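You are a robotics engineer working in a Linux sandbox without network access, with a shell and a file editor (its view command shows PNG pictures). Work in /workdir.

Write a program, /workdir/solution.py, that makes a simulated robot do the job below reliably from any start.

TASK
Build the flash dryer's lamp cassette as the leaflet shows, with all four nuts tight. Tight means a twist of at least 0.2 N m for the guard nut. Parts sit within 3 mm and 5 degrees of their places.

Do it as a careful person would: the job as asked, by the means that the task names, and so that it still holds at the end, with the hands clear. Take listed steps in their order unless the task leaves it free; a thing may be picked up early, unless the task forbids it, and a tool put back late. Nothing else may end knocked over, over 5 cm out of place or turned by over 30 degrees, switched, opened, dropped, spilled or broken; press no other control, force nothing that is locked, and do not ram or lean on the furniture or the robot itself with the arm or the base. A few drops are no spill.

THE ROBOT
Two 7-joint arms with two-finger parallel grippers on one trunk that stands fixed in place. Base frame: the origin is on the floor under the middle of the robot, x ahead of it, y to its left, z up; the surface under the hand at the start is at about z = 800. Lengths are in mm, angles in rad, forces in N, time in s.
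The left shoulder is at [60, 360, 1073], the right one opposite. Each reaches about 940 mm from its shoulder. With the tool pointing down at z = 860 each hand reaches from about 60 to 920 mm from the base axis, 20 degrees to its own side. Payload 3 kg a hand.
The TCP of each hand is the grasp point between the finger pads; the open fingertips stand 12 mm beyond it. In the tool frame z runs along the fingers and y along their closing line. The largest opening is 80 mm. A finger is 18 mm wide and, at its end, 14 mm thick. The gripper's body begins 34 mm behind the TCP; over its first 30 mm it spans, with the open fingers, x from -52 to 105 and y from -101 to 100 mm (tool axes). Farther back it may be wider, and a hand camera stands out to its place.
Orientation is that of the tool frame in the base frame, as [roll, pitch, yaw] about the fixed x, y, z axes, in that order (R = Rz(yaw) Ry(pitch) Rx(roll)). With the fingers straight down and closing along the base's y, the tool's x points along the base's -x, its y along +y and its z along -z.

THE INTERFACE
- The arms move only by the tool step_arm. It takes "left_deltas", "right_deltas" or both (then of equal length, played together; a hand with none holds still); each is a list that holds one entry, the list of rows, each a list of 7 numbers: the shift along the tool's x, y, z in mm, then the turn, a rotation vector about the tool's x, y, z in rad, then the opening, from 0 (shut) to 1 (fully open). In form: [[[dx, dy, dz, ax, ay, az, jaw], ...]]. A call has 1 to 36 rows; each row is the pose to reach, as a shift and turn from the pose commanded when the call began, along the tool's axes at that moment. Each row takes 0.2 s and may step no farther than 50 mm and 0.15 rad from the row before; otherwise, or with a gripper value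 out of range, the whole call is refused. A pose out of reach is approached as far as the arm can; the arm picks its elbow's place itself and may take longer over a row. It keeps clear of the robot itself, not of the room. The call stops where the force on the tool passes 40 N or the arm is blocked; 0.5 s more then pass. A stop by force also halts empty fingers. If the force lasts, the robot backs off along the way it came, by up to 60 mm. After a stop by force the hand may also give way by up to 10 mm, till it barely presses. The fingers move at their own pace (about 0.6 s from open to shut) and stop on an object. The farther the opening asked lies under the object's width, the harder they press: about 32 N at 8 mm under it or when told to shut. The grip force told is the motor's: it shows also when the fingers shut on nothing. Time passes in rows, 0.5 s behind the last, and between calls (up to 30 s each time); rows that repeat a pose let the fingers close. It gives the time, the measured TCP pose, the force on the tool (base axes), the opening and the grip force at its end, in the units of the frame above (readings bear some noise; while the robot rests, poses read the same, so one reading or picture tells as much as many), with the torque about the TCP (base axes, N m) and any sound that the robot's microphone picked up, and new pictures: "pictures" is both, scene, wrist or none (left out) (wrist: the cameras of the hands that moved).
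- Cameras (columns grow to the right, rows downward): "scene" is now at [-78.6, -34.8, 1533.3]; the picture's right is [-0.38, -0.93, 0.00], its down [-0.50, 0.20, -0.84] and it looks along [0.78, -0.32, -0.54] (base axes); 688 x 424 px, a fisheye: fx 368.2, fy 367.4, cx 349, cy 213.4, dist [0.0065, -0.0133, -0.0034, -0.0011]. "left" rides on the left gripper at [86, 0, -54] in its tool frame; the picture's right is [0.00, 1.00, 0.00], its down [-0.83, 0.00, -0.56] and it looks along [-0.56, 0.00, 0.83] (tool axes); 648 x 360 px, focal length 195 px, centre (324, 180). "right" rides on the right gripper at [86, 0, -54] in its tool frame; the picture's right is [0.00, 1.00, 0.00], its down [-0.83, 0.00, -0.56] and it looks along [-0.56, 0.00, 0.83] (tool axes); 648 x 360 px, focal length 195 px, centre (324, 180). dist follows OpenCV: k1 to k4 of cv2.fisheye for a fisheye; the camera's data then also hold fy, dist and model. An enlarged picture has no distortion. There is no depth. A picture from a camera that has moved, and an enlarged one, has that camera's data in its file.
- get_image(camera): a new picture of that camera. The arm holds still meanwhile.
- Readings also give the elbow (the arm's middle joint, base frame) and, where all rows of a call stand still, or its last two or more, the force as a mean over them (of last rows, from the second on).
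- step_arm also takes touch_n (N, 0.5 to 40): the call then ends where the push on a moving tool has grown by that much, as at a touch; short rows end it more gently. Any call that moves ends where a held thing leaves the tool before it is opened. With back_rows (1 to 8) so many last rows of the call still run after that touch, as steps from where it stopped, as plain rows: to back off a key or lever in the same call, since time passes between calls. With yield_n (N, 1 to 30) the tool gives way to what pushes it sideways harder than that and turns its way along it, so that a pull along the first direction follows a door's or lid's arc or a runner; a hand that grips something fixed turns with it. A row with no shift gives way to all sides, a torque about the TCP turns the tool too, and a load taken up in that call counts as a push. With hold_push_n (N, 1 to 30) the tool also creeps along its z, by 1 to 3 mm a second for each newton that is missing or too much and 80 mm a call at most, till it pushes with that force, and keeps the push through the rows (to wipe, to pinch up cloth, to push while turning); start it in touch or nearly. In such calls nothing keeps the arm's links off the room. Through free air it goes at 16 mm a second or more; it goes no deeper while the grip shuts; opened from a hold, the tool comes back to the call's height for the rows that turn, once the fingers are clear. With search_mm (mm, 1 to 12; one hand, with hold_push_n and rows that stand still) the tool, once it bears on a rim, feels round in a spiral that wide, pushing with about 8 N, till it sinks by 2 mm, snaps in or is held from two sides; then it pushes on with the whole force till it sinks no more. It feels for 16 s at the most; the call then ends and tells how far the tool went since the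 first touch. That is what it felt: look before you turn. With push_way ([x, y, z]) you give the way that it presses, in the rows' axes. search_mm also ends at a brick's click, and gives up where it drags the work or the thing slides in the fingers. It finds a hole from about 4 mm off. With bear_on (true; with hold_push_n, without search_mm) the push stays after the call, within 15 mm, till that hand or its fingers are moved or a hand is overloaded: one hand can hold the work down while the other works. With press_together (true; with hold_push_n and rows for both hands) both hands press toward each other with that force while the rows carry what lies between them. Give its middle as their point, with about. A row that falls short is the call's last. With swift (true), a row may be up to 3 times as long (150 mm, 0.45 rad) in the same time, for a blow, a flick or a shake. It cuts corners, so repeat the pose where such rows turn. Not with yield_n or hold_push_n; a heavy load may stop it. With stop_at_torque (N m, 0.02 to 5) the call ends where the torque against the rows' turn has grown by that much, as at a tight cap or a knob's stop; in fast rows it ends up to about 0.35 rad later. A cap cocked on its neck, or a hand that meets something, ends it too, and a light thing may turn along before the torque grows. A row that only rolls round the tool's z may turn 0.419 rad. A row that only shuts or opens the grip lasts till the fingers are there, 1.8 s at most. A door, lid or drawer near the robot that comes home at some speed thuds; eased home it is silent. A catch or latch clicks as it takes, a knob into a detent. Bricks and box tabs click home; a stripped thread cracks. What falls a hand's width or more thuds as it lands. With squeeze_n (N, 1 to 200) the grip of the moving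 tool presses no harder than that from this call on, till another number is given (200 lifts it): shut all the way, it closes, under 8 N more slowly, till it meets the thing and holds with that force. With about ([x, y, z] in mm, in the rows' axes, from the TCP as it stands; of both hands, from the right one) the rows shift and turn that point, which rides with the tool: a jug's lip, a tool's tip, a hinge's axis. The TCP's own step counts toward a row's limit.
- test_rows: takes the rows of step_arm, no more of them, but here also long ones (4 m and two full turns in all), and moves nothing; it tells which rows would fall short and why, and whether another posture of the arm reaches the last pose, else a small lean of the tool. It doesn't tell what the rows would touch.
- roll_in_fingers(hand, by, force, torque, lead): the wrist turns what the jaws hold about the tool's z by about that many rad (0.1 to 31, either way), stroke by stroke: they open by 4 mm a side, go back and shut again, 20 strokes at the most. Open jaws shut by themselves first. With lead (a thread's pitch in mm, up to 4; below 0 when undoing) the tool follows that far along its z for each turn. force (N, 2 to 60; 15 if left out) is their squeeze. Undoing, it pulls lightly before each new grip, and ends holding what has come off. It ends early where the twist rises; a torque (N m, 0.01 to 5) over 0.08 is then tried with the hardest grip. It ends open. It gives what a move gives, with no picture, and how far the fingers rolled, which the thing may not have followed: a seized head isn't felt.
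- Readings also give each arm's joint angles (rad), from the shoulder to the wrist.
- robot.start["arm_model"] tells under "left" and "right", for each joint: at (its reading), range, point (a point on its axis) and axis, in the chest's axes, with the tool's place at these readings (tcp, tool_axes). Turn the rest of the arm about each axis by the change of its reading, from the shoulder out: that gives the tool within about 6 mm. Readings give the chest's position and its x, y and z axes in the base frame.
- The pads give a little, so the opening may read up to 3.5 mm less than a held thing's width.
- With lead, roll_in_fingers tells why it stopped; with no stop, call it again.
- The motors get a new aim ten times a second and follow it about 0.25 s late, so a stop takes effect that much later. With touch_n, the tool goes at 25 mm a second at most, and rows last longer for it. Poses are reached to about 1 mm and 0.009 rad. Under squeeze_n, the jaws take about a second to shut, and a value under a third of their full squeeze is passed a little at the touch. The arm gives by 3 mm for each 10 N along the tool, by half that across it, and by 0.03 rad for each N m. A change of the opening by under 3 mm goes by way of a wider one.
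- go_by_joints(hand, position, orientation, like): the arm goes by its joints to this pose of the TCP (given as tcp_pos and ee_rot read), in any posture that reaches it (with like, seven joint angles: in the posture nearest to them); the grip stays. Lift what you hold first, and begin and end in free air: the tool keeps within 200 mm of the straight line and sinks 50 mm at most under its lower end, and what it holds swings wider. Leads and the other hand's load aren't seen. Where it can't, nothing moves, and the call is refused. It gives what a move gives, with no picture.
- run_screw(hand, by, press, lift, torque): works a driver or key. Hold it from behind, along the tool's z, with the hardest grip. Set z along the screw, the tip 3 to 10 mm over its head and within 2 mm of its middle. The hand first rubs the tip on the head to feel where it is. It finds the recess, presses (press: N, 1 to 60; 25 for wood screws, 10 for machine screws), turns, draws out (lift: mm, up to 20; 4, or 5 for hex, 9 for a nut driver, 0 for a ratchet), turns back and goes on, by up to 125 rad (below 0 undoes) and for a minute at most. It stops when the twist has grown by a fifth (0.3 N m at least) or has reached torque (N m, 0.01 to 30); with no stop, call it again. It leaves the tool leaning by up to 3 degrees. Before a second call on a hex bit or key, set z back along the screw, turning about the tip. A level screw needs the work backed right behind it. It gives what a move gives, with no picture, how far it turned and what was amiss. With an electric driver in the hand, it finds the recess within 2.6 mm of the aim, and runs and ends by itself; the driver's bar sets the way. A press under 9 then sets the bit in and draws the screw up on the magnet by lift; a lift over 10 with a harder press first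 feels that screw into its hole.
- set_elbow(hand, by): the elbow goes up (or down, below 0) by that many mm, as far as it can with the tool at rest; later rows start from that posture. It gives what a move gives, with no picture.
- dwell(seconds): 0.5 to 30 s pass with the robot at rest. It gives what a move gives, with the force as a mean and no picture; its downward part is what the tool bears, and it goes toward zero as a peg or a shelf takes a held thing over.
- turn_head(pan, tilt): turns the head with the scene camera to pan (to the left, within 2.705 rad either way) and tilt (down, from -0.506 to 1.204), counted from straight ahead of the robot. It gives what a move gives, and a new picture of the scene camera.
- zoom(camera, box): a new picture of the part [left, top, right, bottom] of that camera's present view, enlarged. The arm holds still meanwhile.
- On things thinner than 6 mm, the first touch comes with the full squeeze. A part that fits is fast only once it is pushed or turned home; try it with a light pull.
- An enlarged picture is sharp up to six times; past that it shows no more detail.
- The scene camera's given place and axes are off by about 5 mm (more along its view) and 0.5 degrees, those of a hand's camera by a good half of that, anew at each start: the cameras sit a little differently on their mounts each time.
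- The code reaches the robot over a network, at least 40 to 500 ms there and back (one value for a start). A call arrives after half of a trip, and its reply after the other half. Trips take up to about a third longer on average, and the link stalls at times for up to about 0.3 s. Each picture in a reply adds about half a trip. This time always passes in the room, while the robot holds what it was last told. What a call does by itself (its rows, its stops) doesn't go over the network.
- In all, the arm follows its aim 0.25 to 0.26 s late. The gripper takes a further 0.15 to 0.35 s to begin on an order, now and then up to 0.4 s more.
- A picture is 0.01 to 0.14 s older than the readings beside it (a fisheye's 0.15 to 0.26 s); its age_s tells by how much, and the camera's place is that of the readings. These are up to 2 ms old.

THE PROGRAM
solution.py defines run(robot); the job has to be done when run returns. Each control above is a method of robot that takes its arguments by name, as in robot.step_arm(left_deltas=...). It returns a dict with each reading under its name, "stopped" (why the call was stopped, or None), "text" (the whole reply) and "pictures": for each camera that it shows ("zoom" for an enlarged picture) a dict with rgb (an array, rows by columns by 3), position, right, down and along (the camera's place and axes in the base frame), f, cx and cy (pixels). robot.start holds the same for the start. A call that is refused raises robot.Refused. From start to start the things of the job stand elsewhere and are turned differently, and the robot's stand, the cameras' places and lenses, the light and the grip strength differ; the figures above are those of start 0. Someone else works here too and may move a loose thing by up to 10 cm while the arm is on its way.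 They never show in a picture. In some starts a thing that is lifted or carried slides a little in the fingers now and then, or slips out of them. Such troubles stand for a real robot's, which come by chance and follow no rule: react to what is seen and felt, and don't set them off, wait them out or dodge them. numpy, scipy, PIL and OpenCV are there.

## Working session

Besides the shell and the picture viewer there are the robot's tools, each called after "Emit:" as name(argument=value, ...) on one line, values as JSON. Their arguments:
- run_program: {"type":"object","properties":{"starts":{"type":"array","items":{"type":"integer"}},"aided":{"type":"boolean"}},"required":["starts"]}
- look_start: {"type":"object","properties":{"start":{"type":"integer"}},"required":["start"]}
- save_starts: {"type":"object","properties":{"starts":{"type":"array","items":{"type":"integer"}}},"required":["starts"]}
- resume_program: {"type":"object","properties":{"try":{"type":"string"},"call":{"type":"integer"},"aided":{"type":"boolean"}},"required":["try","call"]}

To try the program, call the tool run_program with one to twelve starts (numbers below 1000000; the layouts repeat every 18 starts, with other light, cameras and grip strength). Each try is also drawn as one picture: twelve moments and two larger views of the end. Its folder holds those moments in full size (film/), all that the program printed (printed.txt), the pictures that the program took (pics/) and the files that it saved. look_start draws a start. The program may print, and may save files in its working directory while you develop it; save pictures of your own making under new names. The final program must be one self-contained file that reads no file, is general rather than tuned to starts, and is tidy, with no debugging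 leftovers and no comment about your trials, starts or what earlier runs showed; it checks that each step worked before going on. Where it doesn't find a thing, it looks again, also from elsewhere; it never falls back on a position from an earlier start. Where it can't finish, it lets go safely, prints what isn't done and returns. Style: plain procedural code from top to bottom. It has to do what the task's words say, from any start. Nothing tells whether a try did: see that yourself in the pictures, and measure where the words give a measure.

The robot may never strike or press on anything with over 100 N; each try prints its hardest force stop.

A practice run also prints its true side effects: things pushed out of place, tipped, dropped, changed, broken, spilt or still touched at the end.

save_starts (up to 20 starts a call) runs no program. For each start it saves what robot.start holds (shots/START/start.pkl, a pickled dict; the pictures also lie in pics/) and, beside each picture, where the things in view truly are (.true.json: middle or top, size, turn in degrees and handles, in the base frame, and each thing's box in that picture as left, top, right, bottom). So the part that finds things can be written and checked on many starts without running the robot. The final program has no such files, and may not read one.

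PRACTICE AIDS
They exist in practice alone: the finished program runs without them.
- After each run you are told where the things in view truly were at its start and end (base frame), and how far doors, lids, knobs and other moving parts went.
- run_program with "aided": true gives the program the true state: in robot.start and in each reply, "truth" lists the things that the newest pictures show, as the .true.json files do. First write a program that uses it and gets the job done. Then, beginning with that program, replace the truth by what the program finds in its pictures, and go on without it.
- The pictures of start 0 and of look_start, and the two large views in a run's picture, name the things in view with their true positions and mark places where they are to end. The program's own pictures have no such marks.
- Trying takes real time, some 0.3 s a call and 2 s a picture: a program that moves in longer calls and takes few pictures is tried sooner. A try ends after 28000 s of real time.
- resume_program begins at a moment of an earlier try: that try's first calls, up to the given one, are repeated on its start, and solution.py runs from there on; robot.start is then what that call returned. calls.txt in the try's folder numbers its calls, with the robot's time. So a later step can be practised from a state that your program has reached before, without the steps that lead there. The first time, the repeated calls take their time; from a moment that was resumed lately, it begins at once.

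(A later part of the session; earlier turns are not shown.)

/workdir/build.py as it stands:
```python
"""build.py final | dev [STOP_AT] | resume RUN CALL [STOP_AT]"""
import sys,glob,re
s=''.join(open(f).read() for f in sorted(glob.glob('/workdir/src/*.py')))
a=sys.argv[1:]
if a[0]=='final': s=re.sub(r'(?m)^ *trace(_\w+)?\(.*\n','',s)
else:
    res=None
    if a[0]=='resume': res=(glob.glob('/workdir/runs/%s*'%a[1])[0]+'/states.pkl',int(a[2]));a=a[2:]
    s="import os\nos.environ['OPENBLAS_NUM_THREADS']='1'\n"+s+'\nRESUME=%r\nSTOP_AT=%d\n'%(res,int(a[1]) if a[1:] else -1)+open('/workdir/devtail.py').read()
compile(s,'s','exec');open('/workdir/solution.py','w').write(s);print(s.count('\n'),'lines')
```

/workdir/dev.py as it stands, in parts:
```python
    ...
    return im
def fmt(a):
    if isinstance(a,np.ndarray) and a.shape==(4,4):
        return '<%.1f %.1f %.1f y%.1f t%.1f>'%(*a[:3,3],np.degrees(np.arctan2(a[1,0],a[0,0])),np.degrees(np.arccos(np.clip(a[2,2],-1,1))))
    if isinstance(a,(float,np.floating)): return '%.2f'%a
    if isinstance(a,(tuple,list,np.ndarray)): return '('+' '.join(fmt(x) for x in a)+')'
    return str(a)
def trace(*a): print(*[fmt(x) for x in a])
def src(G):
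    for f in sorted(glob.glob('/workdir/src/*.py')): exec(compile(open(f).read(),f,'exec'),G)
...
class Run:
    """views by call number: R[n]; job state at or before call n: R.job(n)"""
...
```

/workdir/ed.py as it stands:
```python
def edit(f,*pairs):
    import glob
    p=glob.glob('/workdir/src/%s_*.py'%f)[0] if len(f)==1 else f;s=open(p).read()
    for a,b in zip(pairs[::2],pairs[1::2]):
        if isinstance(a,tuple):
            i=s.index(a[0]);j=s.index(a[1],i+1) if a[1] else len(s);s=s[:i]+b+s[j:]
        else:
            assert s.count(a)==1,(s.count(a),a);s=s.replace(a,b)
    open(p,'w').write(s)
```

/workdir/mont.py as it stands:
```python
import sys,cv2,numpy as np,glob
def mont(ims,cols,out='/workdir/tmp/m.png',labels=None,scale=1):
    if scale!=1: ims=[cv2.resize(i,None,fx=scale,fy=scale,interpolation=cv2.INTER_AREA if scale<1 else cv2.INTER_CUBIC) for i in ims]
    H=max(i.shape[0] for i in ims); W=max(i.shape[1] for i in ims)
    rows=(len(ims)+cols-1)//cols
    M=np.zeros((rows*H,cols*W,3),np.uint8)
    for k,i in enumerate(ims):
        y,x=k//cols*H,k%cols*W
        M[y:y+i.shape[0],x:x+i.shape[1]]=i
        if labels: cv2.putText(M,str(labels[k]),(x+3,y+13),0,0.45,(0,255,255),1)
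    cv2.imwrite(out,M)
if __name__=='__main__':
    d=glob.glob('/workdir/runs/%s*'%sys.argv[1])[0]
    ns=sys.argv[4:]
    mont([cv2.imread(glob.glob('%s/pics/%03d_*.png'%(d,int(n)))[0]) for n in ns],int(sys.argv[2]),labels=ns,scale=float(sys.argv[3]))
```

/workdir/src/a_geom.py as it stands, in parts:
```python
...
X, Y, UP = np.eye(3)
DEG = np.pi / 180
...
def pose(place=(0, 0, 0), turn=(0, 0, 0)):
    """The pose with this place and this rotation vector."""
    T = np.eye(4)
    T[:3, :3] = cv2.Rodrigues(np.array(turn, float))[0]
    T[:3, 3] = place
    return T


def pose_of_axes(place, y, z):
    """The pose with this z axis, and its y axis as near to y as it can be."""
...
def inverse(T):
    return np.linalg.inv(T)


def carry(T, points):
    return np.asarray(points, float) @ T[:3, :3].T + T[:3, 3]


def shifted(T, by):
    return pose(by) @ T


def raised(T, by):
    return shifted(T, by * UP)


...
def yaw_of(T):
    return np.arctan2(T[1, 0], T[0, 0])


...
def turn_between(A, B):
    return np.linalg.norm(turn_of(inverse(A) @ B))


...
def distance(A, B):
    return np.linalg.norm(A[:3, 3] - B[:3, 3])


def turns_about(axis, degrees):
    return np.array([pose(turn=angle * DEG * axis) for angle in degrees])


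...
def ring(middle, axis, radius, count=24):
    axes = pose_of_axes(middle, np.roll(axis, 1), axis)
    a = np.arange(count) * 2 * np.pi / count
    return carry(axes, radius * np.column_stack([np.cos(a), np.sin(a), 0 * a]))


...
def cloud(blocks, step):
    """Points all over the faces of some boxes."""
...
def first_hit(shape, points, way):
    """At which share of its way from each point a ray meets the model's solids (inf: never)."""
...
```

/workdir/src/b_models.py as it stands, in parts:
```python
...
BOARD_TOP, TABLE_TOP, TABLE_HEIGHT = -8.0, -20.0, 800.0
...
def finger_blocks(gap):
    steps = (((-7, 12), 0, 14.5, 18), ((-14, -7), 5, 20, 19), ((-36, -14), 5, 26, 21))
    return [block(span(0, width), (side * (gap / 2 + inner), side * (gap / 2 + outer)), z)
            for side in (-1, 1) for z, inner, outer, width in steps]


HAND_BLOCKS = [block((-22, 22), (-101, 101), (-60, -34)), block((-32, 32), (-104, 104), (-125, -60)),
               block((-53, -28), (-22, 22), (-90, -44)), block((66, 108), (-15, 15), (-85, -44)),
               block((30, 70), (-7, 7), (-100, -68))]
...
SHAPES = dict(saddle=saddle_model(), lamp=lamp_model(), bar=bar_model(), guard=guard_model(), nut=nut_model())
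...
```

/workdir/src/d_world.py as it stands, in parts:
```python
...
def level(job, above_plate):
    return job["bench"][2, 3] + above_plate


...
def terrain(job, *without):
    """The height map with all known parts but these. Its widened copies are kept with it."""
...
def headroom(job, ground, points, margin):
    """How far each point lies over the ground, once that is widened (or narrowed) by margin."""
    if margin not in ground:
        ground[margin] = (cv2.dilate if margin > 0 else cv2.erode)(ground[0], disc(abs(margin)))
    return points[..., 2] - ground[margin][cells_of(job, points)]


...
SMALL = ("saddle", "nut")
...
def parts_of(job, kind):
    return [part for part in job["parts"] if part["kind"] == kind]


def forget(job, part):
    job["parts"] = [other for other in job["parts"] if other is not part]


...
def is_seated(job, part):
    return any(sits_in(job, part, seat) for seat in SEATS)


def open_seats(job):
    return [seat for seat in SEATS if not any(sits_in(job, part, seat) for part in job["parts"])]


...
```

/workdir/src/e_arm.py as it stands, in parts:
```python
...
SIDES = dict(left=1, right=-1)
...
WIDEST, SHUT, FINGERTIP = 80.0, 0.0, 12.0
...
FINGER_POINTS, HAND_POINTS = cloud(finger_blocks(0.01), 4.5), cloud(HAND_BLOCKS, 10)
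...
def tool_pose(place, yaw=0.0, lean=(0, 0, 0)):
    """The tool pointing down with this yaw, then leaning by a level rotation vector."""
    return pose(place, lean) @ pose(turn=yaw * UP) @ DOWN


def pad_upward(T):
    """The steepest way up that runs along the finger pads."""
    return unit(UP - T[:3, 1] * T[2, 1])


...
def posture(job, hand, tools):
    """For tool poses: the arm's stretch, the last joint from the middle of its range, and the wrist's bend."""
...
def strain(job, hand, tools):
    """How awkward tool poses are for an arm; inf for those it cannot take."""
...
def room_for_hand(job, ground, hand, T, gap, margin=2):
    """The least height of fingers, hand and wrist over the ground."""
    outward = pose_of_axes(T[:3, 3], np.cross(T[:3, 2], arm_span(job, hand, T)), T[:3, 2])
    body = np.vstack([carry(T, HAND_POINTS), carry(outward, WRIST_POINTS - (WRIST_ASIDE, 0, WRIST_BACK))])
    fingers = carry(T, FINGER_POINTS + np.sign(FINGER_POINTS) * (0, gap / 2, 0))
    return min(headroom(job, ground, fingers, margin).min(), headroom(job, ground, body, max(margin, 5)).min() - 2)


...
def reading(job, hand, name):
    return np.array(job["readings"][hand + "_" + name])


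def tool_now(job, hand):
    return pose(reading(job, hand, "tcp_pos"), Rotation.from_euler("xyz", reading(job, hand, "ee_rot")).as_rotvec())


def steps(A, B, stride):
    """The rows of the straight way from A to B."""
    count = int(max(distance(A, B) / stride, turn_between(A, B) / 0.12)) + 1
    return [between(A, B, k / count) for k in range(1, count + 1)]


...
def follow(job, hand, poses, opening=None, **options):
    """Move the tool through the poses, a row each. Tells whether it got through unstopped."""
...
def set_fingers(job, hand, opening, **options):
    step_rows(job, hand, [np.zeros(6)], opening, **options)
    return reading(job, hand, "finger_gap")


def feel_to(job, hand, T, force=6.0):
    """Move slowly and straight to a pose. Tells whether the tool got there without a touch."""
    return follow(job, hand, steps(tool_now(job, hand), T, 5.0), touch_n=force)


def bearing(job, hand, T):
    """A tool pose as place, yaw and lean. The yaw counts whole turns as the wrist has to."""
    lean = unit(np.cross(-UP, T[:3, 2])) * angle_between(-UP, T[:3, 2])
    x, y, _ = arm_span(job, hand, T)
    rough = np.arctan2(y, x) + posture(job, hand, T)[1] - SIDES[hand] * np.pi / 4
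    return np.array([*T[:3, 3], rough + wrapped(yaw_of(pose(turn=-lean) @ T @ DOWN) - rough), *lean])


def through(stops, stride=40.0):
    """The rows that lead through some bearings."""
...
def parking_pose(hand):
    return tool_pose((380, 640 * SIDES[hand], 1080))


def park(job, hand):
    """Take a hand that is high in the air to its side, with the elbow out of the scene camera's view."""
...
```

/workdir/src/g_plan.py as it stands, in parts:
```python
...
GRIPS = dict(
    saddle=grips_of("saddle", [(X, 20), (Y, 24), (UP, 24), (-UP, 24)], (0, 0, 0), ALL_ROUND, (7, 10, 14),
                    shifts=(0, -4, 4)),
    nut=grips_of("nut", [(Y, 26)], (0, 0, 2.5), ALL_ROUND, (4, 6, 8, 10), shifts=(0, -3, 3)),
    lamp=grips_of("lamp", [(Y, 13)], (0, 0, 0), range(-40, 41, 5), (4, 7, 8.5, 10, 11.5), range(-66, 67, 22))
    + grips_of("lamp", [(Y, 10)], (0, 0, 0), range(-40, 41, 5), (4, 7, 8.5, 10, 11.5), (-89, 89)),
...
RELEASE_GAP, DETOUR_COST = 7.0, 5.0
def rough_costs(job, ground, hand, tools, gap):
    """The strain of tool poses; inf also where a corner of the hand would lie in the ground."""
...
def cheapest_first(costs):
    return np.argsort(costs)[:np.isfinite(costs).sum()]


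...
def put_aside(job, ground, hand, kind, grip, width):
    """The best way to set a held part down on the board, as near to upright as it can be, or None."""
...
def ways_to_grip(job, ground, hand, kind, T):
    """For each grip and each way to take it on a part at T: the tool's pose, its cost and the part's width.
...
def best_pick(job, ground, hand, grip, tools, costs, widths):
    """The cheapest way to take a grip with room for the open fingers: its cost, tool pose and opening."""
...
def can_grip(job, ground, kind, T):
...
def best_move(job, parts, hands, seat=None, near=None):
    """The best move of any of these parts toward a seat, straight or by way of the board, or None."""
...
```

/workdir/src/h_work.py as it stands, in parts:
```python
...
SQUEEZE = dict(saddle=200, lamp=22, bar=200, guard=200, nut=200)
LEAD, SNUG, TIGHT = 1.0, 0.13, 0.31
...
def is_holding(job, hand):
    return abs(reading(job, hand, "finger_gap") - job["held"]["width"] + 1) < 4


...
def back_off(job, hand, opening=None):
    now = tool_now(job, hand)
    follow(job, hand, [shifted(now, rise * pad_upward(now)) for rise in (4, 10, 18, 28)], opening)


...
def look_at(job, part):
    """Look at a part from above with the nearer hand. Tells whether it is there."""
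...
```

View /workdir/tmp/m.png

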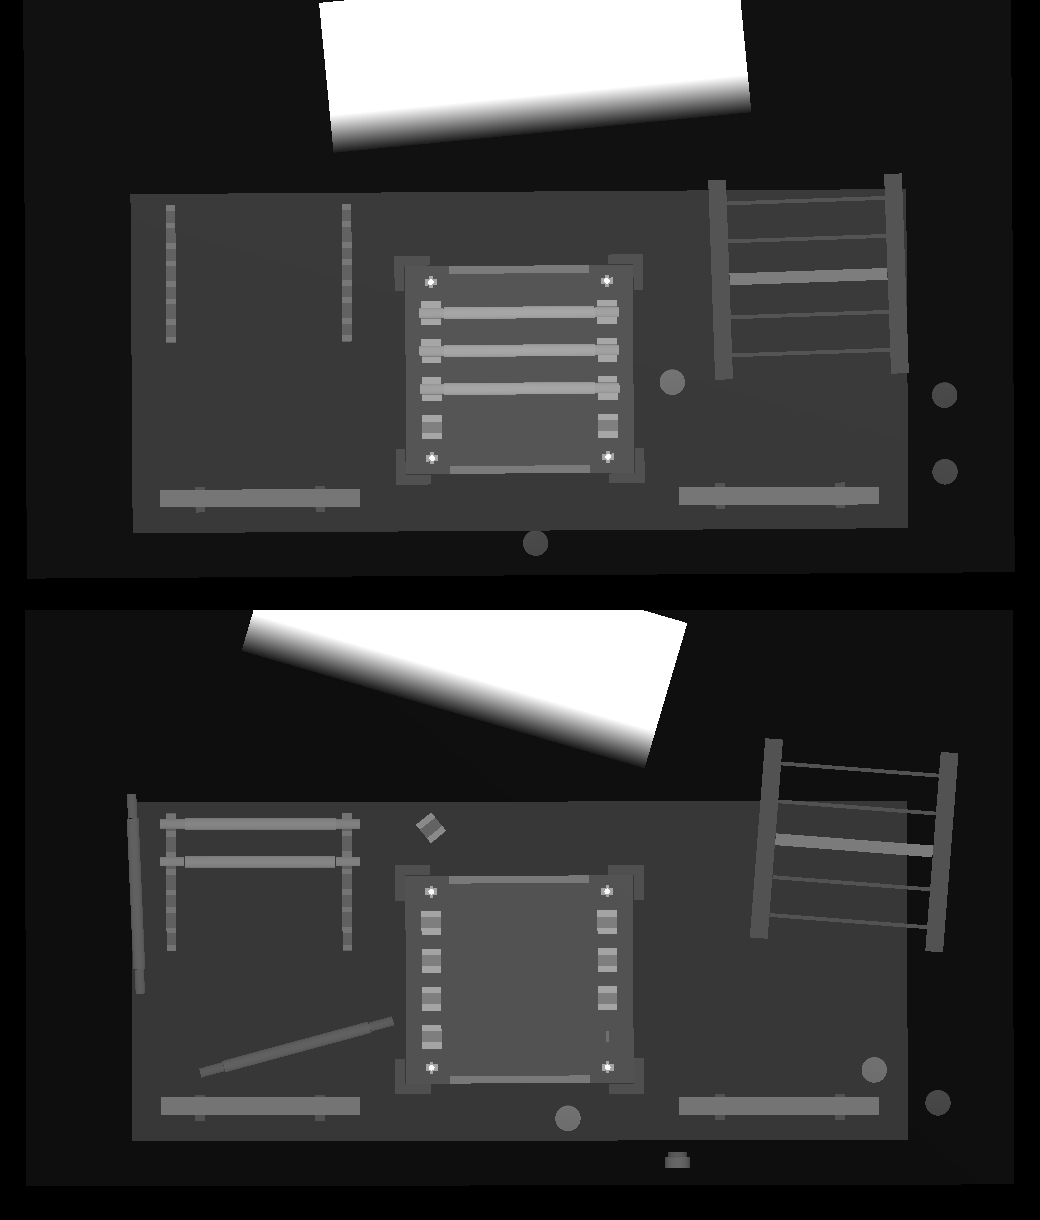

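```bash
cd /workdir && sed -i "s/^def fmt(a):/def fmt(a):\n    if isinstance(a,np.ndarray) and a.shape==(): a=float(a)/" dev.py && cat >> t27.py <<'EOF'
job=Run(G,'020_start30').job(345)
p=max(parts_of(job,'lamp'),key=lambda p:p['pose'][0,3]);g=terrain(job,p)
tools, costs, widths = ways_to_grip(job, g, 'left', 'lamp', p['pose'])
for k in cheapest_first(costs.min(1)):
    gr=GRIPS['lamp'][k];b=best_pick(job, g, 'left', gr, tools[k], costs[k], widths[k]);pa=put_aside(job,g,'left','lamp',gr['pose'],gr['width'])
    trace(gr['pose'],b,pa and pa['place'])
EOF
OPENBLAS_NUM_THREADS=1 python3 t27.py | tail -n +7
```

```text
left -90 -45 <856.5 16.4 815.2 y-179.6 t135.0> 2.51 -61.77 -13.82
left -90 -42 <857.0 16.4 815.7 y-179.6 t138.0> 2.18 -55.62 -10.68
left -90 -39 <857.5 16.4 816.1 y-179.6 t141.0> 1.88 -49.38 -9.35
left -90 -36 <858.1 16.4 816.5 y-179.6 t144.0> 1.61 -43.08 -8.05
left -90 -33 <858.6 16.4 816.9 y-179.6 t147.0> 1.45 -36.72 -6.80
left -90 -30 <859.2 16.4 817.3 y-179.6 t150.0> 1.47 -30.34 -5.59
left -90 -27 <859.8 16.4 817.6 y-179.6 t153.0> 1.70 -23.95 -2.15
left 90 -45 <856.5 16.4 815.2 y0.4 t135.0> 2.52 -22.89 -13.82
left 90 -42 <857.0 16.4 815.7 y0.4 t138.0> 2.21 -18.82 -10.68
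left 90 -39 <857.5 16.4 816.1 y0.4 t141.0> 1.93 -14.77 -9.35
left 90 -36 <858.1 16.4 816.5 y0.4 t144.0> 1.67 -10.75 -8.05
left 90 -33 <858.6 16.4 816.9 y0.4 t147.0> 1.53 -6.80 -6.80
left 90 -30 <859.2 16.4 817.3 y0.4 t150.0> 1.56 -5.59 -5.59
left 90 -27 <859.8 16.4 817.6 y0.4 t153.0> 1.80 -2.15 -2.15
right -90 -45 <856.5 16.4 815.2 y-179.6 t135.0> 2.57 -61.77 -13.82
right -90 -42 <857.0 16.4 815.7 y-179.6 t138.0> 2.34 -55.62 -10.68
right -90 -39 <857.5 16.4 816.1 y-179.6 t141.0> 2.22 -49.38 -9.35
right -90 -36 <858.1 16.4 816.5 y-179.6 t144.0> 2.22 -43.08 -8.05
right 90 -45 <856.5 16.4 815.2 y0.4 t135.0> 2.58 -22.89 -13.82
right 90 -42 <857.0 16.4 815.7 y0.4 t138.0> 2.37 -18.82 -10.68
right 90 -39 <857.5 16.4 816.1 y0.4 t141.0> 2.25 -14.77 -9.35
right 90 -36 <858.1 16.4 816.5 y0.4 t144.0> 2.27 -10.75 -8.05
<-91.0 0.0 11.3 y180.0 t170.0> (inf None None) None
<-90.0 0.0 11.5 y180.0 t175.0> (inf None None) None
<-92.0 0.0 11.1 y180.0 t165.0> (14.37 <906.7 383.8 817.3 y117.8 t162.0> 17.00) None
<-92.9 0.0 10.8 y180.0 t160.0> (14.62 <906.7 384.9 817.1 y117.7 t158.7> 17.00) None
<-94.8 0.0 10.0 y180.0 t150.0> (inf None None) None
<-93.9 0.0 10.4 y180.0 t155.0> (15.00 <906.6 386.0 816.7 y118.1 t154.5> 17.00) None
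<-95.6 0.0 9.4 y180.0 t145.0> (inf None None) None
<94.8 0.0 10.0 y180.0 t150.0> (inf None None) None
<-96.4 0.0 8.8 y180.0 t140.0> (inf None None) None
<95.6 0.0 9.4 y180.0 t145.0> (15.47 <906.2 387.7 815.8 y-61.3 t144.9> 24.00) None
<96.4 0.0 8.8 y180.0 t140.0> (16.11 <906.1 388.6 815.2 y-59.6 t140.0> 24.00) None
```

```bash
cd /workdir && python3 - <<'EOF'
from ed import edit
edit('e',
('def travel(job','    ground, now = terrain(job)'),'''def fly(job, hand, goal):
    """Take the tool over everything on the bench to the goal, or to a safe height above it."""
''',
"trace('  travel', hand, now, '->', end, 'at', stops[:, 2], stops[:, 0])\n    arrived = follow(job, hand, steps(now, top, 25) + through(stops) + steps(over, end, 20) + [end])\n",
"arrived = follow(job, hand, steps(now, top, 25) + through(stops) + steps(over, end, 20) + [end])\n    trace('  travel', hand, end, 'at', stops[:, 2], 'q', reading(job, hand, 'joint angles'), reading(job, hand, 'elbow'))\n",
('def use_hand(job',None),'''def retire(job, hand):
    """Take a hand from the bench to its side. Where a joint's end stops it, the wrist is eased before it goes on."""
    for _ in range(4):
        if fly(job, hand, parking_pose(hand)) or tool_now(job, hand)[2, 3] > level(job, 190):
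            break
        now = tool_now(job, hand)
        start, twist = bearing(job, hand, now), posture(job, hand, now)[1]
        follow(job, hand, through([start, start + (0, 0, 40, -0.2 * twist, *(-0.4 * start[4:]))]))
    park(job, hand)


def travel(job, hand, goal, opening=None):
    """Fly to a goal, by way of the arm's side if it has wound up to a joint's end. Tells whether it got there."""
    if opening is not None:
        job["openings"][hand] = opening
    arrived = fly(job, hand, goal)
    if not arrived and "at its end" in job["readings"]["text"]:
        retire(job, hand)
        arrived = fly(job, hand, goal)
    return arrived


def use_hand(job, hand):
    """Let this hand (or none) work over the bench, with its arm unwound; the other one waits at its side."""
    busy = job["hand"]
    if busy and (busy != hand or abs(reading(job, busy, "joint angles")[[2, 4]]).max() > 1.2):
        retire(job, busy)
    job["hand"] = hand
''',
'"""Take a hand that is high in the air to its side, with the elbow out of the scene camera\'s view."""','"""Take a hand that is high in the air to its side, with the arm unwound and out of the scene camera\'s view."""')
edit('g',
('            skin = carry(inverse(T), SHAPES[kind]["skin"])','    return grips'),'''            skin = carry(inverse(T), SHAPES[kind]["skin"])
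            clear = kind in SMALL or np.isinf(first_hit(hand, skin, np.tile(200 * UP, (len(skin), 1)))).all()
            bite = -carry(T, FINGER_CORNERS)[:, 2].min() if kind == "lamp" else np.inf
            if clear and bite > 1.5:
                cost = ((depth - depths[0]) / 4) ** 2 + (slide / 30) ** 2 + abs(shift) / 4 + 8 / bite
                room = 0 if kind == "lamp" and depth > 9 else 1
                grips.append(dict(pose=T, width=width, cost=cost, room=room, family=(number, slide)))
''',
'''    Slides run along the part, shifts across the fingers. For a lamp at the very tips, these go down to the ground.
''','''    Slides run along the part, shifts across the fingers. The tips must bite below a lamp's axis; where they
    barely do, they go right down to the ground.
''',
'range(-40, 41, 5), (4, 7, 8.5, 10, 11.5), (-89, 89)),','range(-40, 41, 5), (7, 8.5, 10, 11.5), (-89, 89), (0, -5, 5)),',
'''HAND_CORNERS = cloud(HAND_BLOCKS, 300)
FINGER_CORNERS = cloud(finger_blocks(0.01)[::3], 300)
''','',
'ALL_ROUND = range','''HAND_CORNERS = cloud(HAND_BLOCKS, 300)
FINGER_CORNERS = cloud(finger_blocks(0.01)[::3], 300)
ALL_ROUND = range''',
('def free_spots','    points = np.moveaxis'),'''def free_spots(job, ground, kind):
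    """Some points of the board that have room for a part and that both hands reach, with their costs."""
    bare = (abs(ground[0] - level(job, BOARD_TOP)) < 1.5).astype(np.uint8)
    outline = np.ones(np.ptp(SHAPES[kind]["skin"][:, :2], axis=0).astype(int), np.uint8)
    room = cv2.distanceTransform(cv2.erode(bare, outline) | cv2.erode(bare, outline.T), cv2.DIST_L2, 5)[::5, ::5]
''',
'np.where(room > 15, np.maximum(50 - room, 0) / 6','np.where(room > 5, np.maximum(38 - room, 0) / 6',
'free_spots(job, ground)\n','free_spots(job, ground, kind)\n',
('def freeing_shift',None),'''def best_push(job, ground, skin, way):
    """How the shut fingers best push a part this way: the hand and its poses 10 mm apart, or None."""
    middle, height = (skin.min(0) + skin.max(0)) / 2, np.ptp(skin[:, 2])
    back = middle + way * ((skin - middle) @ way).min() + (2.5 - height / 2) * UP
    leans = [angle * DEG * axis for axis in turns_about(UP, range(0, 360, 45))[:, :3, :3] @ way
             for angle in range(5, 51, 5)]
    tools, skews = [], []
    for yaw, lean in itertools.product(np.arange(0, 360, 30) * DEG, [np.zeros(3), *leans]):
        T = tool_pose(np.zeros(3), np.arctan2(way[1], way[0]) + yaw, lean)
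        T = raised(T, -carry(T, FINGER_POINTS)[:, 2].min())
        fingers = carry(T, FINGER_POINTS)
        tip = fingers[fingers[:, 2] < 5].mean(0) * (1, 1, 0)
        tools.append(shifted(T, back - tip - way * ((fingers[fingers[:, 2] < height] - tip) @ way).max()))
        skews.append(abs(np.sin(2 * yaw)))
    best, limit = None, np.inf
    for hand in SIDES:
        costs = strain(job, hand, np.array(tools)) + 4 * np.array(skews)
        for k in cheapest_first(costs):
            if costs[k] - PUSH_STEPS >= limit:
                break
            path = list(itertools.takewhile(
                lambda T: strain(job, hand, T) < np.inf and room_for_hand(job, ground, hand, T, SHUT) > 1,
                (shifted(tools[k], 10 * (step - 1) * way) for step in range(PUSH_STEPS))))
            if len(path) > 2 and costs[k] - len(path) < limit:
                best, limit = (hand, path), costs[k] - len(path)
    return best


def freeing_push(job, part):
    """The first push on the shortest way, straight or round one corner, to where a part can be gripped, or None."""
    kind, ground = part["kind"], terrain(job, part)
    skin = carry(part["pose"], SHAPES[kind]["skin"])
    ways = (pose(turn=yaw_of(part["pose"]) * UP) @ turns_about(UP, (0, 90, 180, 270)))[:, :3, 0]
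    pushes = [best_push(job, ground, skin, way) for way in ways]
    lengths = (10, 20, 40, 60, 80, *range(120, 441, 40))
    routes = itertools.product(lengths, (0, *lengths), [k for k in range(4) if pushes[k]], (1, 3))
    for first, second, k, turn in sorted(routes, key=lambda route: route[0] + 2 * route[1] + 80 * (route[1] > 0)):
        corner = first * ways[k]
        end = corner + second * ways[k - turn]
        route = np.vstack([np.linspace(0, corner, 12), np.linspace(corner, end, 12)])
        if (headroom(job, ground, skin + route[:, None], -3).min() > -2
                and headroom(job, ground, skin + end, -10).min() < 15
                and all(can_grip(job, ground, kind, shifted(part["pose"], end + 3 * way)) for way in ways)
                and (not second or best_push(job, ground, skin + corner, ways[k - turn]))):
            hand, path = pushes[k]
            return hand, path[:first // 10 + 2]
    return None
''',
'RELEASE_GAP, DETOUR_COST = 7.0, 5.0','RELEASE_GAP, DETOUR_COST, PUSH_STEPS = 7.0, 5.0, 8')
edit('g','''                and headroom(job, ground, skin + end, -10).min() < 15
''','''                and headroom(job, ground, part["pose"][:3, 3] + end, -10) < 18
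''')
edit('h',
('def pick_up','def let_go'),'''def take_hold(job, plan):
    """Shut the fingers on a part. Tells whether they hold it. One that was gripped askew may stay so."""
    hand, part, grip = plan["hand"], plan["part"], plan["grip"]
    gap = set_fingers(job, hand, SHUT, squeeze_n=SQUEEZE[part["kind"]])
    miss = inverse(plan["tool"]) @ tool_now(job, hand)
    part.update(grip=grip["pose"] @ pose(miss[:3, 3] * (1, 0, 1)), width=grip["width"])
    as_it_lay = inverse(part["pose"]) @ tool_now(job, hand)
    if grip["width"] + 2 < gap < np.ptp(SHAPES[part["kind"]]["skin"] @ as_it_lay[:3, 1]) + 1:
        part.update(grip=as_it_lay, width=gap)
    trace('  holding', gap, part['width'], reading(job, hand, 'gripper_force'), reading(job, hand, 'contact_force'))
    job["held"] = part
    return is_holding(job, hand)


def pick_up(job, plan):
    """Grip a part and lift it a little. Tells whether it is in the hand."""
    hand, tool, grounded = plan["hand"], plan["tool"], plan["grip"]["room"] == 0
    above = shifted(tool, 18 * pad_upward(tool))
    now = tool_now(job, hand)
    if np.linalg.norm((now - above)[:2, 3]) > 6 or turn_between(now, tool) > 0.12:
        if not travel(job, hand, above, plan["opening"]):
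            return False
    job["openings"][hand] = plan["opening"]
    if feel_to(job, hand, above):
        feel_to(job, hand, raised(tool, -5) if grounded else tool)
    trace('  at part', (tool_now(job, hand) - tool)[:3, 3], reading(job, hand, 'contact_force'))
    if distance(tool_now(job, hand), raised(tool, -2 if grounded else -1)) < 4.5:
        if grounded:
            follow(job, hand, [raised(tool_now(job, hand), -1.5)])
        if take_hold(job, plan) and feel_to(job, hand, raised(tool, 10), 15) and is_holding(job, hand):
            forget(job, plan["part"])
            return True
        job["held"] = None
        feel_to(job, hand, tool)
        set_fingers(job, hand, plan["opening"])
    back_off(job, hand)
    job["surveyed"] = False
    return False


''',
('def nudge_lamp','def fill_seat'),'''def push_part(job, part, hand, path):
    """Push a part with the shut fingers, and see where it has come to lie."""
    use_hand(job, hand)
    if travel(job, hand, path[0], SHUT) and feel_to(job, hand, raised(path[0], 8)) and feel_to(job, hand, path[0]):
        feel_to(job, hand, path[-1])
        trace('  pushed', (tool_now(job, hand) - path[-1])[:3, 3], reading(job, hand, 'contact_force'))
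        part.update(pose=shifted(part["pose"], (tool_now(job, hand) - path[1])[:3, 3]), views=[], tries=0)
        feel_to(job, hand, shifted(tool_now(job, hand), (path[0] - path[1])[:3, 3] / 2))
    back_off(job, hand)
    look_at(job, part)


def make_room(job, parts, seat):
    """For parts that offer no grip: look closer, then give a move that clears a neighbour away, or push one clear."""
    part = min(parts, key=lambda part: part["tries"])
    kind = part["kind"]
    part["tries"] += 1
    if part["tries"] > 2 * MOST_TRIES:
        raise RuntimeError(f"a {kind} lies where it cannot be gripped")
    if not look_at(job, part):
        return None
    plan = best_move(job, [part], SIDES, seat)
    if plan and part["tries"] <= MOST_TRIES:
        return plan
    for other in job["parts"]:
        near = other is not part and not is_seated(job, other) and distance(other["pose"], part["pose"]) < 220
        if near and not plan and can_grip(job, terrain(job, part, other), kind, part["pose"]):
            clearing = best_move(job, [other], SIDES)
            if clearing:
                return clearing
    push = freeing_push(job, part)
    trace('FREE', part['kind'], part['pose'], push and (push[0], push[1][0], push[1][-1]))
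    if not push:
        return plan
    push_part(job, part, *push)
    return None


''',
'    plan = best_move(job, parts, SIDES, seat) or make_room(job, parts, seat)\n','''    hopeful = [part for part in parts if part["tries"] < MOST_TRIES]
    plan = best_move(job, hopeful, SIDES, seat) or make_room(job, parts, seat)
''',
'LEAD, SNUG','MOST_TRIES = 3\nLEAD, SNUG',
'''    return abs(reading(job, hand, "finger_gap") - job["held"]["width"] + 1) < 4
''','''    return 0.55 * job["held"]["width"] < reading(job, hand, "finger_gap") < job["held"]["width"] + 3
''')
EOF
cat > t28.py <<'EOF'
from dev import *
import time
src(globals());G=globals();print({k:len(v) for k,v in GRIPS.items()})
for run,n,kind,T in (('020_start22',370,'lamp',None),('020_start30',345,'lamp',pose((957,310,806.4),120*DEG*UP)),('020_start30',345,'lamp',pose((944,297,806.4),112*DEG*UP)),('017_start16',320,'lamp',pose((950,244,806.2),109*DEG*UP)),('020_start20',224,'saddle',None)):
    job=Run(G,run).job(n);p=max(parts_of(job,kind),key=lambda p:p['pose'][0,3]);p['tries']=0
    if T is not None:p['pose']=raised(T,job['bench'][2,3]-820)
    for _ in range(8):
        t0=time.time();pl=best_move(job,[p],SIDES,open_seats(job)[0])
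        trace(run,p['pose'],pl and (pl['hand'],pl['tool'],pl['grip']['pose'],pl['opening'],pl['seat'] is not None,pl['cost']),time.time()-t0)
        if pl: break
        st=freeing_push(job,p);trace('   ',st and (st[0],st[1][0],st[1][-1]),time.time()-t0)
        if not st: break
        p['pose']=shifted(p['pose'],(st[1][-1]-st[1][1])[:3,3])
import resource;print(resource.getrusage(0).ru_maxrss/1e3)
EOF
OPENBLAS_NUM_THREADS=1 python3 t28.py
```

```text
{'saddle': 2592, 'nut': 864, 'lamp': 790, 'bar': 227, 'guard': 127}
020_start22 <866.5 -98.0 806.0 y90.4 t0.0> None 0.23
    (right <867.0 -222.5 815.7 y-179.6 t170.0> <866.5 -152.5 815.7 y-179.6 t170.0>) 5.58
020_start22 <866.1 -38.0 806.0 y90.4 t0.0> None 0.22
    (right <866.1 -162.6 816.7 y0.4 t160.0> <865.6 -92.6 816.7 y0.4 t160.0>) 6.95
020_start22 <865.7 22.0 806.0 y90.4 t0.0> None 0.22
    (right <866.2 -102.5 817.0 y0.4 t155.0> <865.8 -42.5 817.0 y0.4 t155.0>) 3.46
020_start22 <865.3 72.0 806.0 y90.4 t0.0> None 0.23
    None 17.09
020_start30 <957.0 310.0 806.6 y120.0 t0.0> (left <911.4 386.1 817.6 y116.5 t154.0> <-88.7 0.0 11.2 y180.0 t155.0> 17.00 False 26.65) 0.34
020_start30 <944.0 297.0 806.6 y112.0 t0.0> (left <907.9 382.2 818.5 y-74.3 t139.4> <92.6 0.0 12.0 y180.0 t140.0> 17.00 False 31.09) 0.25
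017_start16 <950.0 244.0 805.8 y109.0 t0.0> None 0.19
    None 25.87
020_start20 <875.6 9.0 823.7 y129.2 t1.0> None 0.36
    None 0.73
282.112
```

```bash
cd /workdir && cat > t29.py <<'EOF'
from dev import *
import time
src(globals());G=globals()
job=Run(G,'017_start16').job(320);p=max(parts_of(job,'lamp'),key=lambda p:p['pose'][0,3]);p['pose']=pose((950,244,805.8),109*DEG*UP)
g=terrain(job,p);trace(job['leaflet'],job['bench'],[(q['kind'],q['pose']) for q in job['parts'] if not is_seated(job,q)])
skin = carry(p["pose"], SHAPES['lamp']["skin"])
ways = (pose(turn=yaw_of(p["pose"]) * UP) @ turns_about(UP, (0, 90, 180, 270)))[:, :3, 0]
for w in ways:
    st=best_push(job,g,skin,w);trace(w,st and (st[0],st[1][0],st[1][-1]),[can_grip(job,g,'lamp',shifted(p['pose'],w*d)) for d in (5,10,20,40,60)])
cv2.imwrite('tmp/m.png',np.clip((terrain(job)[0]-795)*1.7,0,255).astype('uint8')[::-1,::-1][50:760,100:1140])
EOF
OPENBLAS_NUM_THREADS=1 python3 t29.py
```

```text
<903.2 -82.6 802.7 y-0.9 t29.2> <675.4 -80.5 819.6 y-0.1 t0.0> ((guard <742.5 -339.9 821.6 y-0.2 t0.0>) (bar <548.3 179.9 824.6 y89.8 t0.0>) (bar <546.1 -339.5 824.6 y89.9 t0.0>) (lamp <830.4 178.8 828.5 y89.9 t0.0>) (lamp <950.0 244.0 805.8 y109.0 t0.0>) (nut <497.3 21.1 807.8 y0.5 t1.8>) (nut <532.3 -205.8 820.1 y-0.3 t3.1>) (nut <491.7 -360.2 812.7 y-91.9 t90.9>) (nut <564.2 -491.0 808.0 y0.1 t2.5>))
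(-0.33 0.95 0.00) None (False False True True True)
(-0.95 -0.33 0.00) None (True True True True True)
(0.33 -0.95 0.00) (left <909.4 361.7 817.0 y19.0 t150.0> <932.2 295.5 817.0 y19.0 t150.0>) (False False False False False)
(0.95 0.33 0.00) (left <917.0 231.0 819.1 y-7.9 t145.0> <935.9 237.5 819.1 y-7.9 t145.0>) (False False False False False)
```

View /workdir/tmp/m.png

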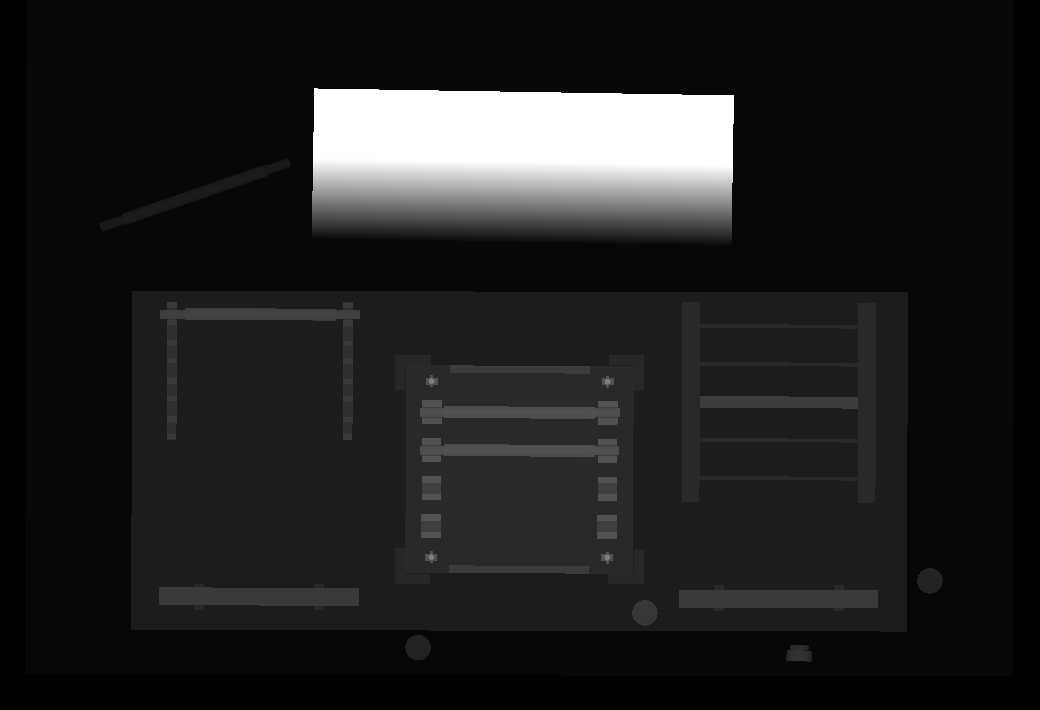

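```bash
cd /workdir && python3 - <<'EOF'
from ed import edit
edit('g',
('def best_push','def freeing_push'),'''def best_push(job, ground, skin, way):
    """How the shut fingers best push a part this way: the hand and its poses as far as it gets, or None."""
    middle, height, across = (skin.min(0) + skin.max(0)) / 2, np.ptp(skin[:, 2]), np.cross(UP, way)
    back = middle + way * ((skin - middle) @ way).min() + (2.5 - height / 2) * UP
    leans = [angle * DEG * axis for axis in turns_about(UP, range(0, 360, 45))[:, :3, :3] @ way
             for angle in range(5, 51, 5)]
    tools, flaws = [], []
    for yaw, lean in itertools.product(np.arange(0, 360, 30) * DEG, [np.zeros(3), *leans]):
        T = tool_pose(np.zeros(3), np.arctan2(way[1], way[0]) + yaw, lean)
        T = raised(T, -carry(T, FINGER_POINTS)[:, 2].min())
        fingers = carry(T, FINGER_POINTS)
        tip = fingers[fingers[:, 2] < 5].mean(0) * (1, 1, 0)
        T = shifted(T, back - tip - way * ((fingers[fingers[:, 2] < height - 3] - tip) @ way).max())
        for aside in (0, -0.2, 0.2, -0.4, 0.4):
            tools.append(shifted(T, aside * np.ptp(skin @ across) * across))
            flaws.append(4 * abs(np.sin(2 * yaw)) + 12 * abs(aside))
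    best, limit = None, np.inf
    for hand in SIDES:
        costs = strain(job, hand, np.array(tools)) + flaws
        for k in cheapest_first(costs):
            if costs[k] - len(PUSH_STOPS) >= limit:
                break
            path = list(itertools.takewhile(
                lambda T: strain(job, hand, T) < np.inf and room_for_hand(job, ground, hand, T, SHUT) > 1,
                (shifted(tools[k], stop * way) for stop in PUSH_STOPS)))
            if len(path) > 2 and costs[k] - len(path) < limit:
                best, limit = (hand, path), costs[k] - len(path)
    return best


''',
'RELEASE_GAP, DETOUR_COST, PUSH_STEPS = 7.0, 5.0, 8','RELEASE_GAP, DETOUR_COST = 7.0, 5.0\nPUSH_STOPS = (-5, 0, 10, 20, 30, 40, 50, 60)')
edit('h','(path[0] - path[1])[:3, 3] / 2))','(path[0] - path[1])[:3, 3]))')
EOF
OPENBLAS_NUM_THREADS=1 python3 t28.py
```

```text
{'saddle': 2592, 'nut': 864, 'lamp': 790, 'bar': 227, 'guard': 127}
020_start22 <866.5 -98.0 806.0 y90.4 t0.0> None 0.21
    (right <867.0 -217.5 815.7 y-179.6 t170.0> <866.5 -152.5 815.7 y-179.6 t170.0>) 5.76
020_start22 <866.1 -38.0 806.0 y90.4 t0.0> None 0.22
    (right <866.1 -157.6 816.7 y0.4 t160.0> <865.6 -92.6 816.7 y0.4 t160.0>) 7.27
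020_start22 <865.7 22.0 806.0 y90.4 t0.0> None 0.21
    (right <866.2 -97.5 817.0 y0.4 t155.0> <865.8 -42.5 817.0 y0.4 t155.0>) 3.71
020_start22 <865.3 72.0 806.0 y90.4 t0.0> None 0.21
    (right <863.3 -47.6 817.0 y0.4 t155.0> <863.2 -32.6 817.0 y0.4 t155.0>) 2.57
020_start22 <865.2 82.0 806.0 y90.4 t0.0> None 0.21
    None 18.52
020_start30 <957.0 310.0 806.6 y120.0 t0.0> (left <911.4 386.1 817.6 y116.5 t154.0> <-88.7 0.0 11.2 y180.0 t155.0> 17.00 False 26.65) 0.30
020_start30 <944.0 297.0 806.6 y112.0 t0.0> (left <907.9 382.2 818.5 y-74.3 t139.4> <92.6 0.0 12.0 y180.0 t140.0> 17.00 False 31.09) 0.22
017_start16 <950.0 244.0 805.8 y109.0 t0.0> None 0.17
    (left <941.2 325.6 817.1 y19.0 t145.0> <927.0 320.7 817.1 y19.0 t145.0>) 0.97
017_start16 <940.5 240.7 805.8 y109.0 t0.0> (left <909.4 324.5 818.1 y104.4 t153.2> <-89.3 0.0 12.5 y180.0 t155.0> 17.00 False 25.36) 0.25
020_start20 <875.6 9.0 823.7 y129.2 t1.0> None 0.36
    None 1.29
281.504
```

```bash
cd /workdir && python3 - <<'EOF'
from ed import edit
edit('g',
('def best_push','def freeing_push'),'''def pushing_pose(yaw, lean, gap, height):
    """A tool pose whose foremost finger, moving along x, meets a thing of this height that stands at the origin."""
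    T = tool_pose(np.zeros(3), yaw, lean)
    fingers = carry(T, spread(FINGER_POINTS, gap))
    rise = fingers[:, 2] - fingers[:, 2].min()
    front = fingers[rise < height, 0].max()
    tip = fingers[rise < 5]
    return shifted(T, (-front, -tip[tip[:, 0] > tip[:, 0].max() - 20, 1].mean(), -fingers[:, 2].min()))


def best_push(job, ground, skin, way):
    """How the fingertips best push a part this way: hand, opening and tool poses as far as it gets, or None."""
    middle, height = (skin.min(0) + skin.max(0)) / 2, np.ptp(skin[:, 2])
    back = pose_of_axes(middle + way * ((skin - middle) @ way).min() + (2.5 - height / 2) * UP, np.cross(UP, way), UP)
    width = np.ptp(skin @ back[:3, 1])
    leans = [np.zeros(3), *(lean for angle in range(5, 46, 5) for lean in ring((0, 0, 0), UP, angle * DEG, 12))]
    pushes = []
    for yaw, lean, gap in itertools.product(np.arange(0, 360, 30) * DEG, leans, (SHUT, WIDEST)):
        T = pushing_pose(yaw, lean, gap, height - 3)
        pushes += [(back @ shifted(T, aside * width * Y), gap, 4 * abs(np.sin(2 * yaw)) + 12 * abs(aside) + gap / 40)
                   for aside in (0, -0.2, 0.2, -0.4, 0.4) if gap == SHUT or abs(np.sin(yaw)) > 0.8]
    tools, gaps, flaws = (np.array(column) for column in zip(*pushes))
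    best, limit = None, np.inf
    for hand in SIDES:
        costs = rough_costs(job, ground, hand, tools, SHUT) + flaws
        for k in cheapest_first(costs):
            if costs[k] - len(PUSH_STOPS) >= limit:
                break
            path = list(itertools.takewhile(
                lambda T: strain(job, hand, T) < np.inf and room_for_hand(job, ground, hand, T, gaps[k]) > 1,
                (shifted(tools[k], stop * way) for stop in PUSH_STOPS)))
            if len(path) > 2 and costs[k] - len(path) < limit:
                best, limit = (hand, gaps[k], path), costs[k] - len(path)
    return best


''',
'''            hand, path = pushes[k]
            return hand, path[''','''            hand, opening, path = pushes[k]
            return hand, opening, path[''',
'FINGER_CORNERS + np.sign(FINGER_CORNERS) * (0, gap / 2, 0)','spread(FINGER_CORNERS, gap)')
edit('e','FINGER_POINTS + np.sign(FINGER_POINTS) * (0, gap / 2, 0)','spread(FINGER_POINTS, gap)',
'def room_for_hand','''def spread(points, gap):
    """Where points of the shut fingers are once these are open."""
    return points + np.sign(points) * (0, gap / 2, 0)


def room_for_hand''')
edit('h','def push_part(job, part, hand, path):','def push_part(job, part, hand, opening, path):','with the shut fingers, and see','with the fingertips, and see','path[0], SHUT)','path[0], opening)','(push[0], push[1][0], push[1][-1])','(*push[:2], push[2][0], push[2][-1])')
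EOF
sed -i 's/st\[0\],st\[1\]\[0\],st\[1\]\[-1\]/st[:2],st[2][0],st[2][-1]/; s/st\[1\]\[-1\]-st\[1\]\[1\]/st[2][-1]-st[2][1]/' t28.py; OPENBLAS_NUM_THREADS=1 python3 t28.py
```

```text
{'saddle': 2592, 'nut': 864, 'lamp': 790, 'bar': 227, 'guard': 127}
020_start22 <866.5 -98.0 806.0 y90.4 t0.0> None 0.23
    ((right 0.00) <867.0 -217.5 815.7 y-179.6 t170.0> <866.5 -152.5 815.7 y-179.6 t170.0>) 11.80
020_start22 <866.1 -38.0 806.0 y90.4 t0.0> None 0.23
    ((right 0.00) <866.1 -157.6 816.7 y0.4 t160.0> <865.6 -92.6 816.7 y0.4 t160.0>) 7.65
020_start22 <865.7 22.0 806.0 y90.4 t0.0> None 0.21
    ((right 0.00) <867.9 -100.1 819.5 y-2.1 t155.0> <867.4 -35.1 819.5 y-2.1 t155.0>) 4.16
020_start22 <865.2 82.0 806.0 y90.4 t0.0> None 0.22
    ((right 0.00) <866.3 -40.6 820.2 y-3.3 t150.0> <866.0 -5.6 820.2 y-3.3 t150.0>) 2.84
020_start22 <865.0 112.0 806.0 y90.4 t0.0> None 0.22
    ((left 0.00) <863.5 -5.7 820.2 y4.1 t150.0> <863.4 19.3 820.2 y4.1 t150.0>) 2.14
020_start22 <864.9 132.0 806.0 y90.4 t0.0> (left <863.4 222.7 815.8 y89.5 t168.8> <-90.7 0.0 9.8 y180.0 t170.0> 24.00 False 18.52) 0.35
020_start30 <957.0 310.0 806.6 y120.0 t0.0> (left <911.4 386.1 817.6 y116.5 t154.0> <-88.7 0.0 11.2 y180.0 t155.0> 17.00 False 26.65) 0.30
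020_start30 <944.0 297.0 806.6 y112.0 t0.0> (left <907.9 382.2 818.5 y-74.3 t139.4> <92.6 0.0 12.0 y180.0 t140.0> 17.00 False 31.09) 0.23
017_start16 <950.0 244.0 805.8 y109.0 t0.0> None 0.18
    ((left 0.00) <941.9 320.3 820.0 y22.7 t150.0> <927.7 315.5 820.0 y22.7 t150.0>) 1.44
017_start16 <940.5 240.7 805.8 y109.0 t0.0> (left <909.4 324.5 818.1 y104.4 t153.2> <-89.3 0.0 12.5 y180.0 t155.0> 17.00 False 25.36) 0.28
020_start20 <875.6 9.0 823.7 y129.2 t1.0> None 0.36
    None 1.52
275.104
```

```bash
cd /workdir && python3 - <<'EOF'
from ed import edit
edit('g',
('def pushing_pose','def freeing_push'),'''def pushing_pose(yaw, lean, height):
    """A tool pose in which the shut fingers, moving along x, meet a thing of this height that stands at the origin."""
    T = tool_pose(np.zeros(3), yaw, lean)
    x, y, z = carry(T, FINGER_POINTS).T
    return shifted(T, (-x[z < z.min() + height].max(), -y[z < z.min() + 5].mean(), -z.min()))


def best_push(job, ground, skin, way):
    """How the fingertips best push a part this way: the hand and its poses as far as it gets, or None."""
    middle, height = (skin.min(0) + skin.max(0)) / 2, np.ptp(skin[:, 2])
    back = pose_of_axes(middle + way * ((skin - middle) @ way).min() + (2.5 - height / 2) * UP, np.cross(UP, way), UP)
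    width = np.ptp(skin @ back[:3, 1])
    leans = [np.zeros(3), *(lean for angle in range(5, 46, 5) for lean in ring((0, 0, 0), UP, angle * DEG, 12))]
    tools, flaws = [], []
    for yaw, lean in itertools.product(np.arange(0, 360, 30) * DEG, leans):
        T = pushing_pose(yaw, lean, height - 3)
        for aside in (0, -0.2, 0.2, -0.4, 0.4):
            tools.append(back @ shifted(T, aside * width * Y))
            flaws.append(4 * abs(np.sin(2 * yaw)) + 12 * abs(aside))
    best, limit = None, np.inf
    for hand in SIDES:
        costs = rough_costs(job, ground, hand, np.array(tools), SHUT) + flaws
        for k in cheapest_first(costs):
            if costs[k] - len(PUSH_STOPS) >= limit:
                break
            path = list(itertools.takewhile(
                lambda T: strain(job, hand, T) < np.inf and room_for_hand(job, ground, hand, T, SHUT) > 1,
                (shifted(tools[k], stop * way) for stop in PUSH_STOPS)))
            if len(path) > 2 and costs[k] - len(path) < limit:
                best, limit = (hand, path), costs[k] - len(path)
    return best


''',
'''            hand, opening, path = pushes[k]
            return hand, opening, path[''','''            hand, path = pushes[k]
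            return hand, path[''')
edit('h','def push_part(job, part, hand, opening, path):','def push_part(job, part, hand, path):','path[0], opening)','path[0], SHUT)','(*push[:2], push[2][0], push[2][-1])','(push[0], push[1][0], push[1][-1])')
EOF
sed -i 's/st\[:2\],st\[2\]\[0\],st\[2\]\[-1\]/st[0],st[1][0],st[1][-1]/; s/st\[2\]\[-1\]-st\[2\]\[1\]/st[1][-1]-st[1][1]/; s/370,.lamp.,None/370,"lamp",pose((867,-98,806.4),91*DEG*UP)/' t28.py; OPENBLAS_NUM_THREADS=1 python3 t28.py; python3 build.py dev
```

```text
{'saddle': 2592, 'nut': 864, 'lamp': 790, 'bar': 227, 'guard': 127}
020_start22 <867.0 -98.0 806.2 y91.0 t0.0> None 0.22
    (right <869.2 -219.0 818.0 y-179.9 t165.0> <868.0 -154.1 818.0 y-179.9 t165.0>) 10.23
020_start22 <866.0 -38.0 806.2 y91.0 t0.0> None 0.20
    (right <867.2 -157.5 816.9 y1.0 t160.0> <866.0 -92.5 816.9 y1.0 t160.0>) 6.80
020_start22 <864.9 22.0 806.2 y91.0 t0.0> None 0.20
    (right <866.6 -97.5 817.2 y1.0 t155.0> <865.5 -32.5 817.2 y1.0 t155.0>) 3.20
020_start22 <863.9 82.0 806.2 y91.0 t0.0> None 0.21
    (right <866.1 -40.5 820.4 y-2.7 t150.0> <865.5 -5.6 820.4 y-2.7 t150.0>) 2.32
020_start22 <863.3 112.0 806.2 y91.0 t0.0> None 0.22
    (left <865.5 -5.6 820.4 y4.7 t150.0> <865.1 19.4 820.4 y4.7 t150.0>) 1.61
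020_start22 <863.0 132.0 806.2 y91.0 t0.0> (left <860.5 222.7 816.0 y90.1 t168.8> <-90.7 0.0 9.8 y180.0 t170.0> 24.00 False 18.35) 0.37
020_start30 <957.0 310.0 806.6 y120.0 t0.0> (left <911.4 386.1 817.6 y116.5 t154.0> <-88.7 0.0 11.2 y180.0 t155.0> 17.00 False 26.65) 0.29
020_start30 <944.0 297.0 806.6 y112.0 t0.0> (left <907.9 382.2 818.5 y-74.3 t139.4> <92.6 0.0 12.0 y180.0 t140.0> 17.00 False 31.09) 0.23
017_start16 <950.0 244.0 805.8 y109.0 t0.0> None 0.17
    (left <941.9 320.3 820.0 y22.7 t150.0> <927.7 315.5 820.0 y22.7 t150.0>) 0.89
017_start16 <940.5 240.7 805.8 y109.0 t0.0> (left <909.4 324.5 818.1 y104.4 t153.2> <-89.3 0.0 12.5 y180.0 t155.0> 17.00 False 25.36) 0.25
020_start20 <875.6 9.0 823.7 y129.2 t1.0> None 0.32
    None 0.83
272.228
2003 lines
```

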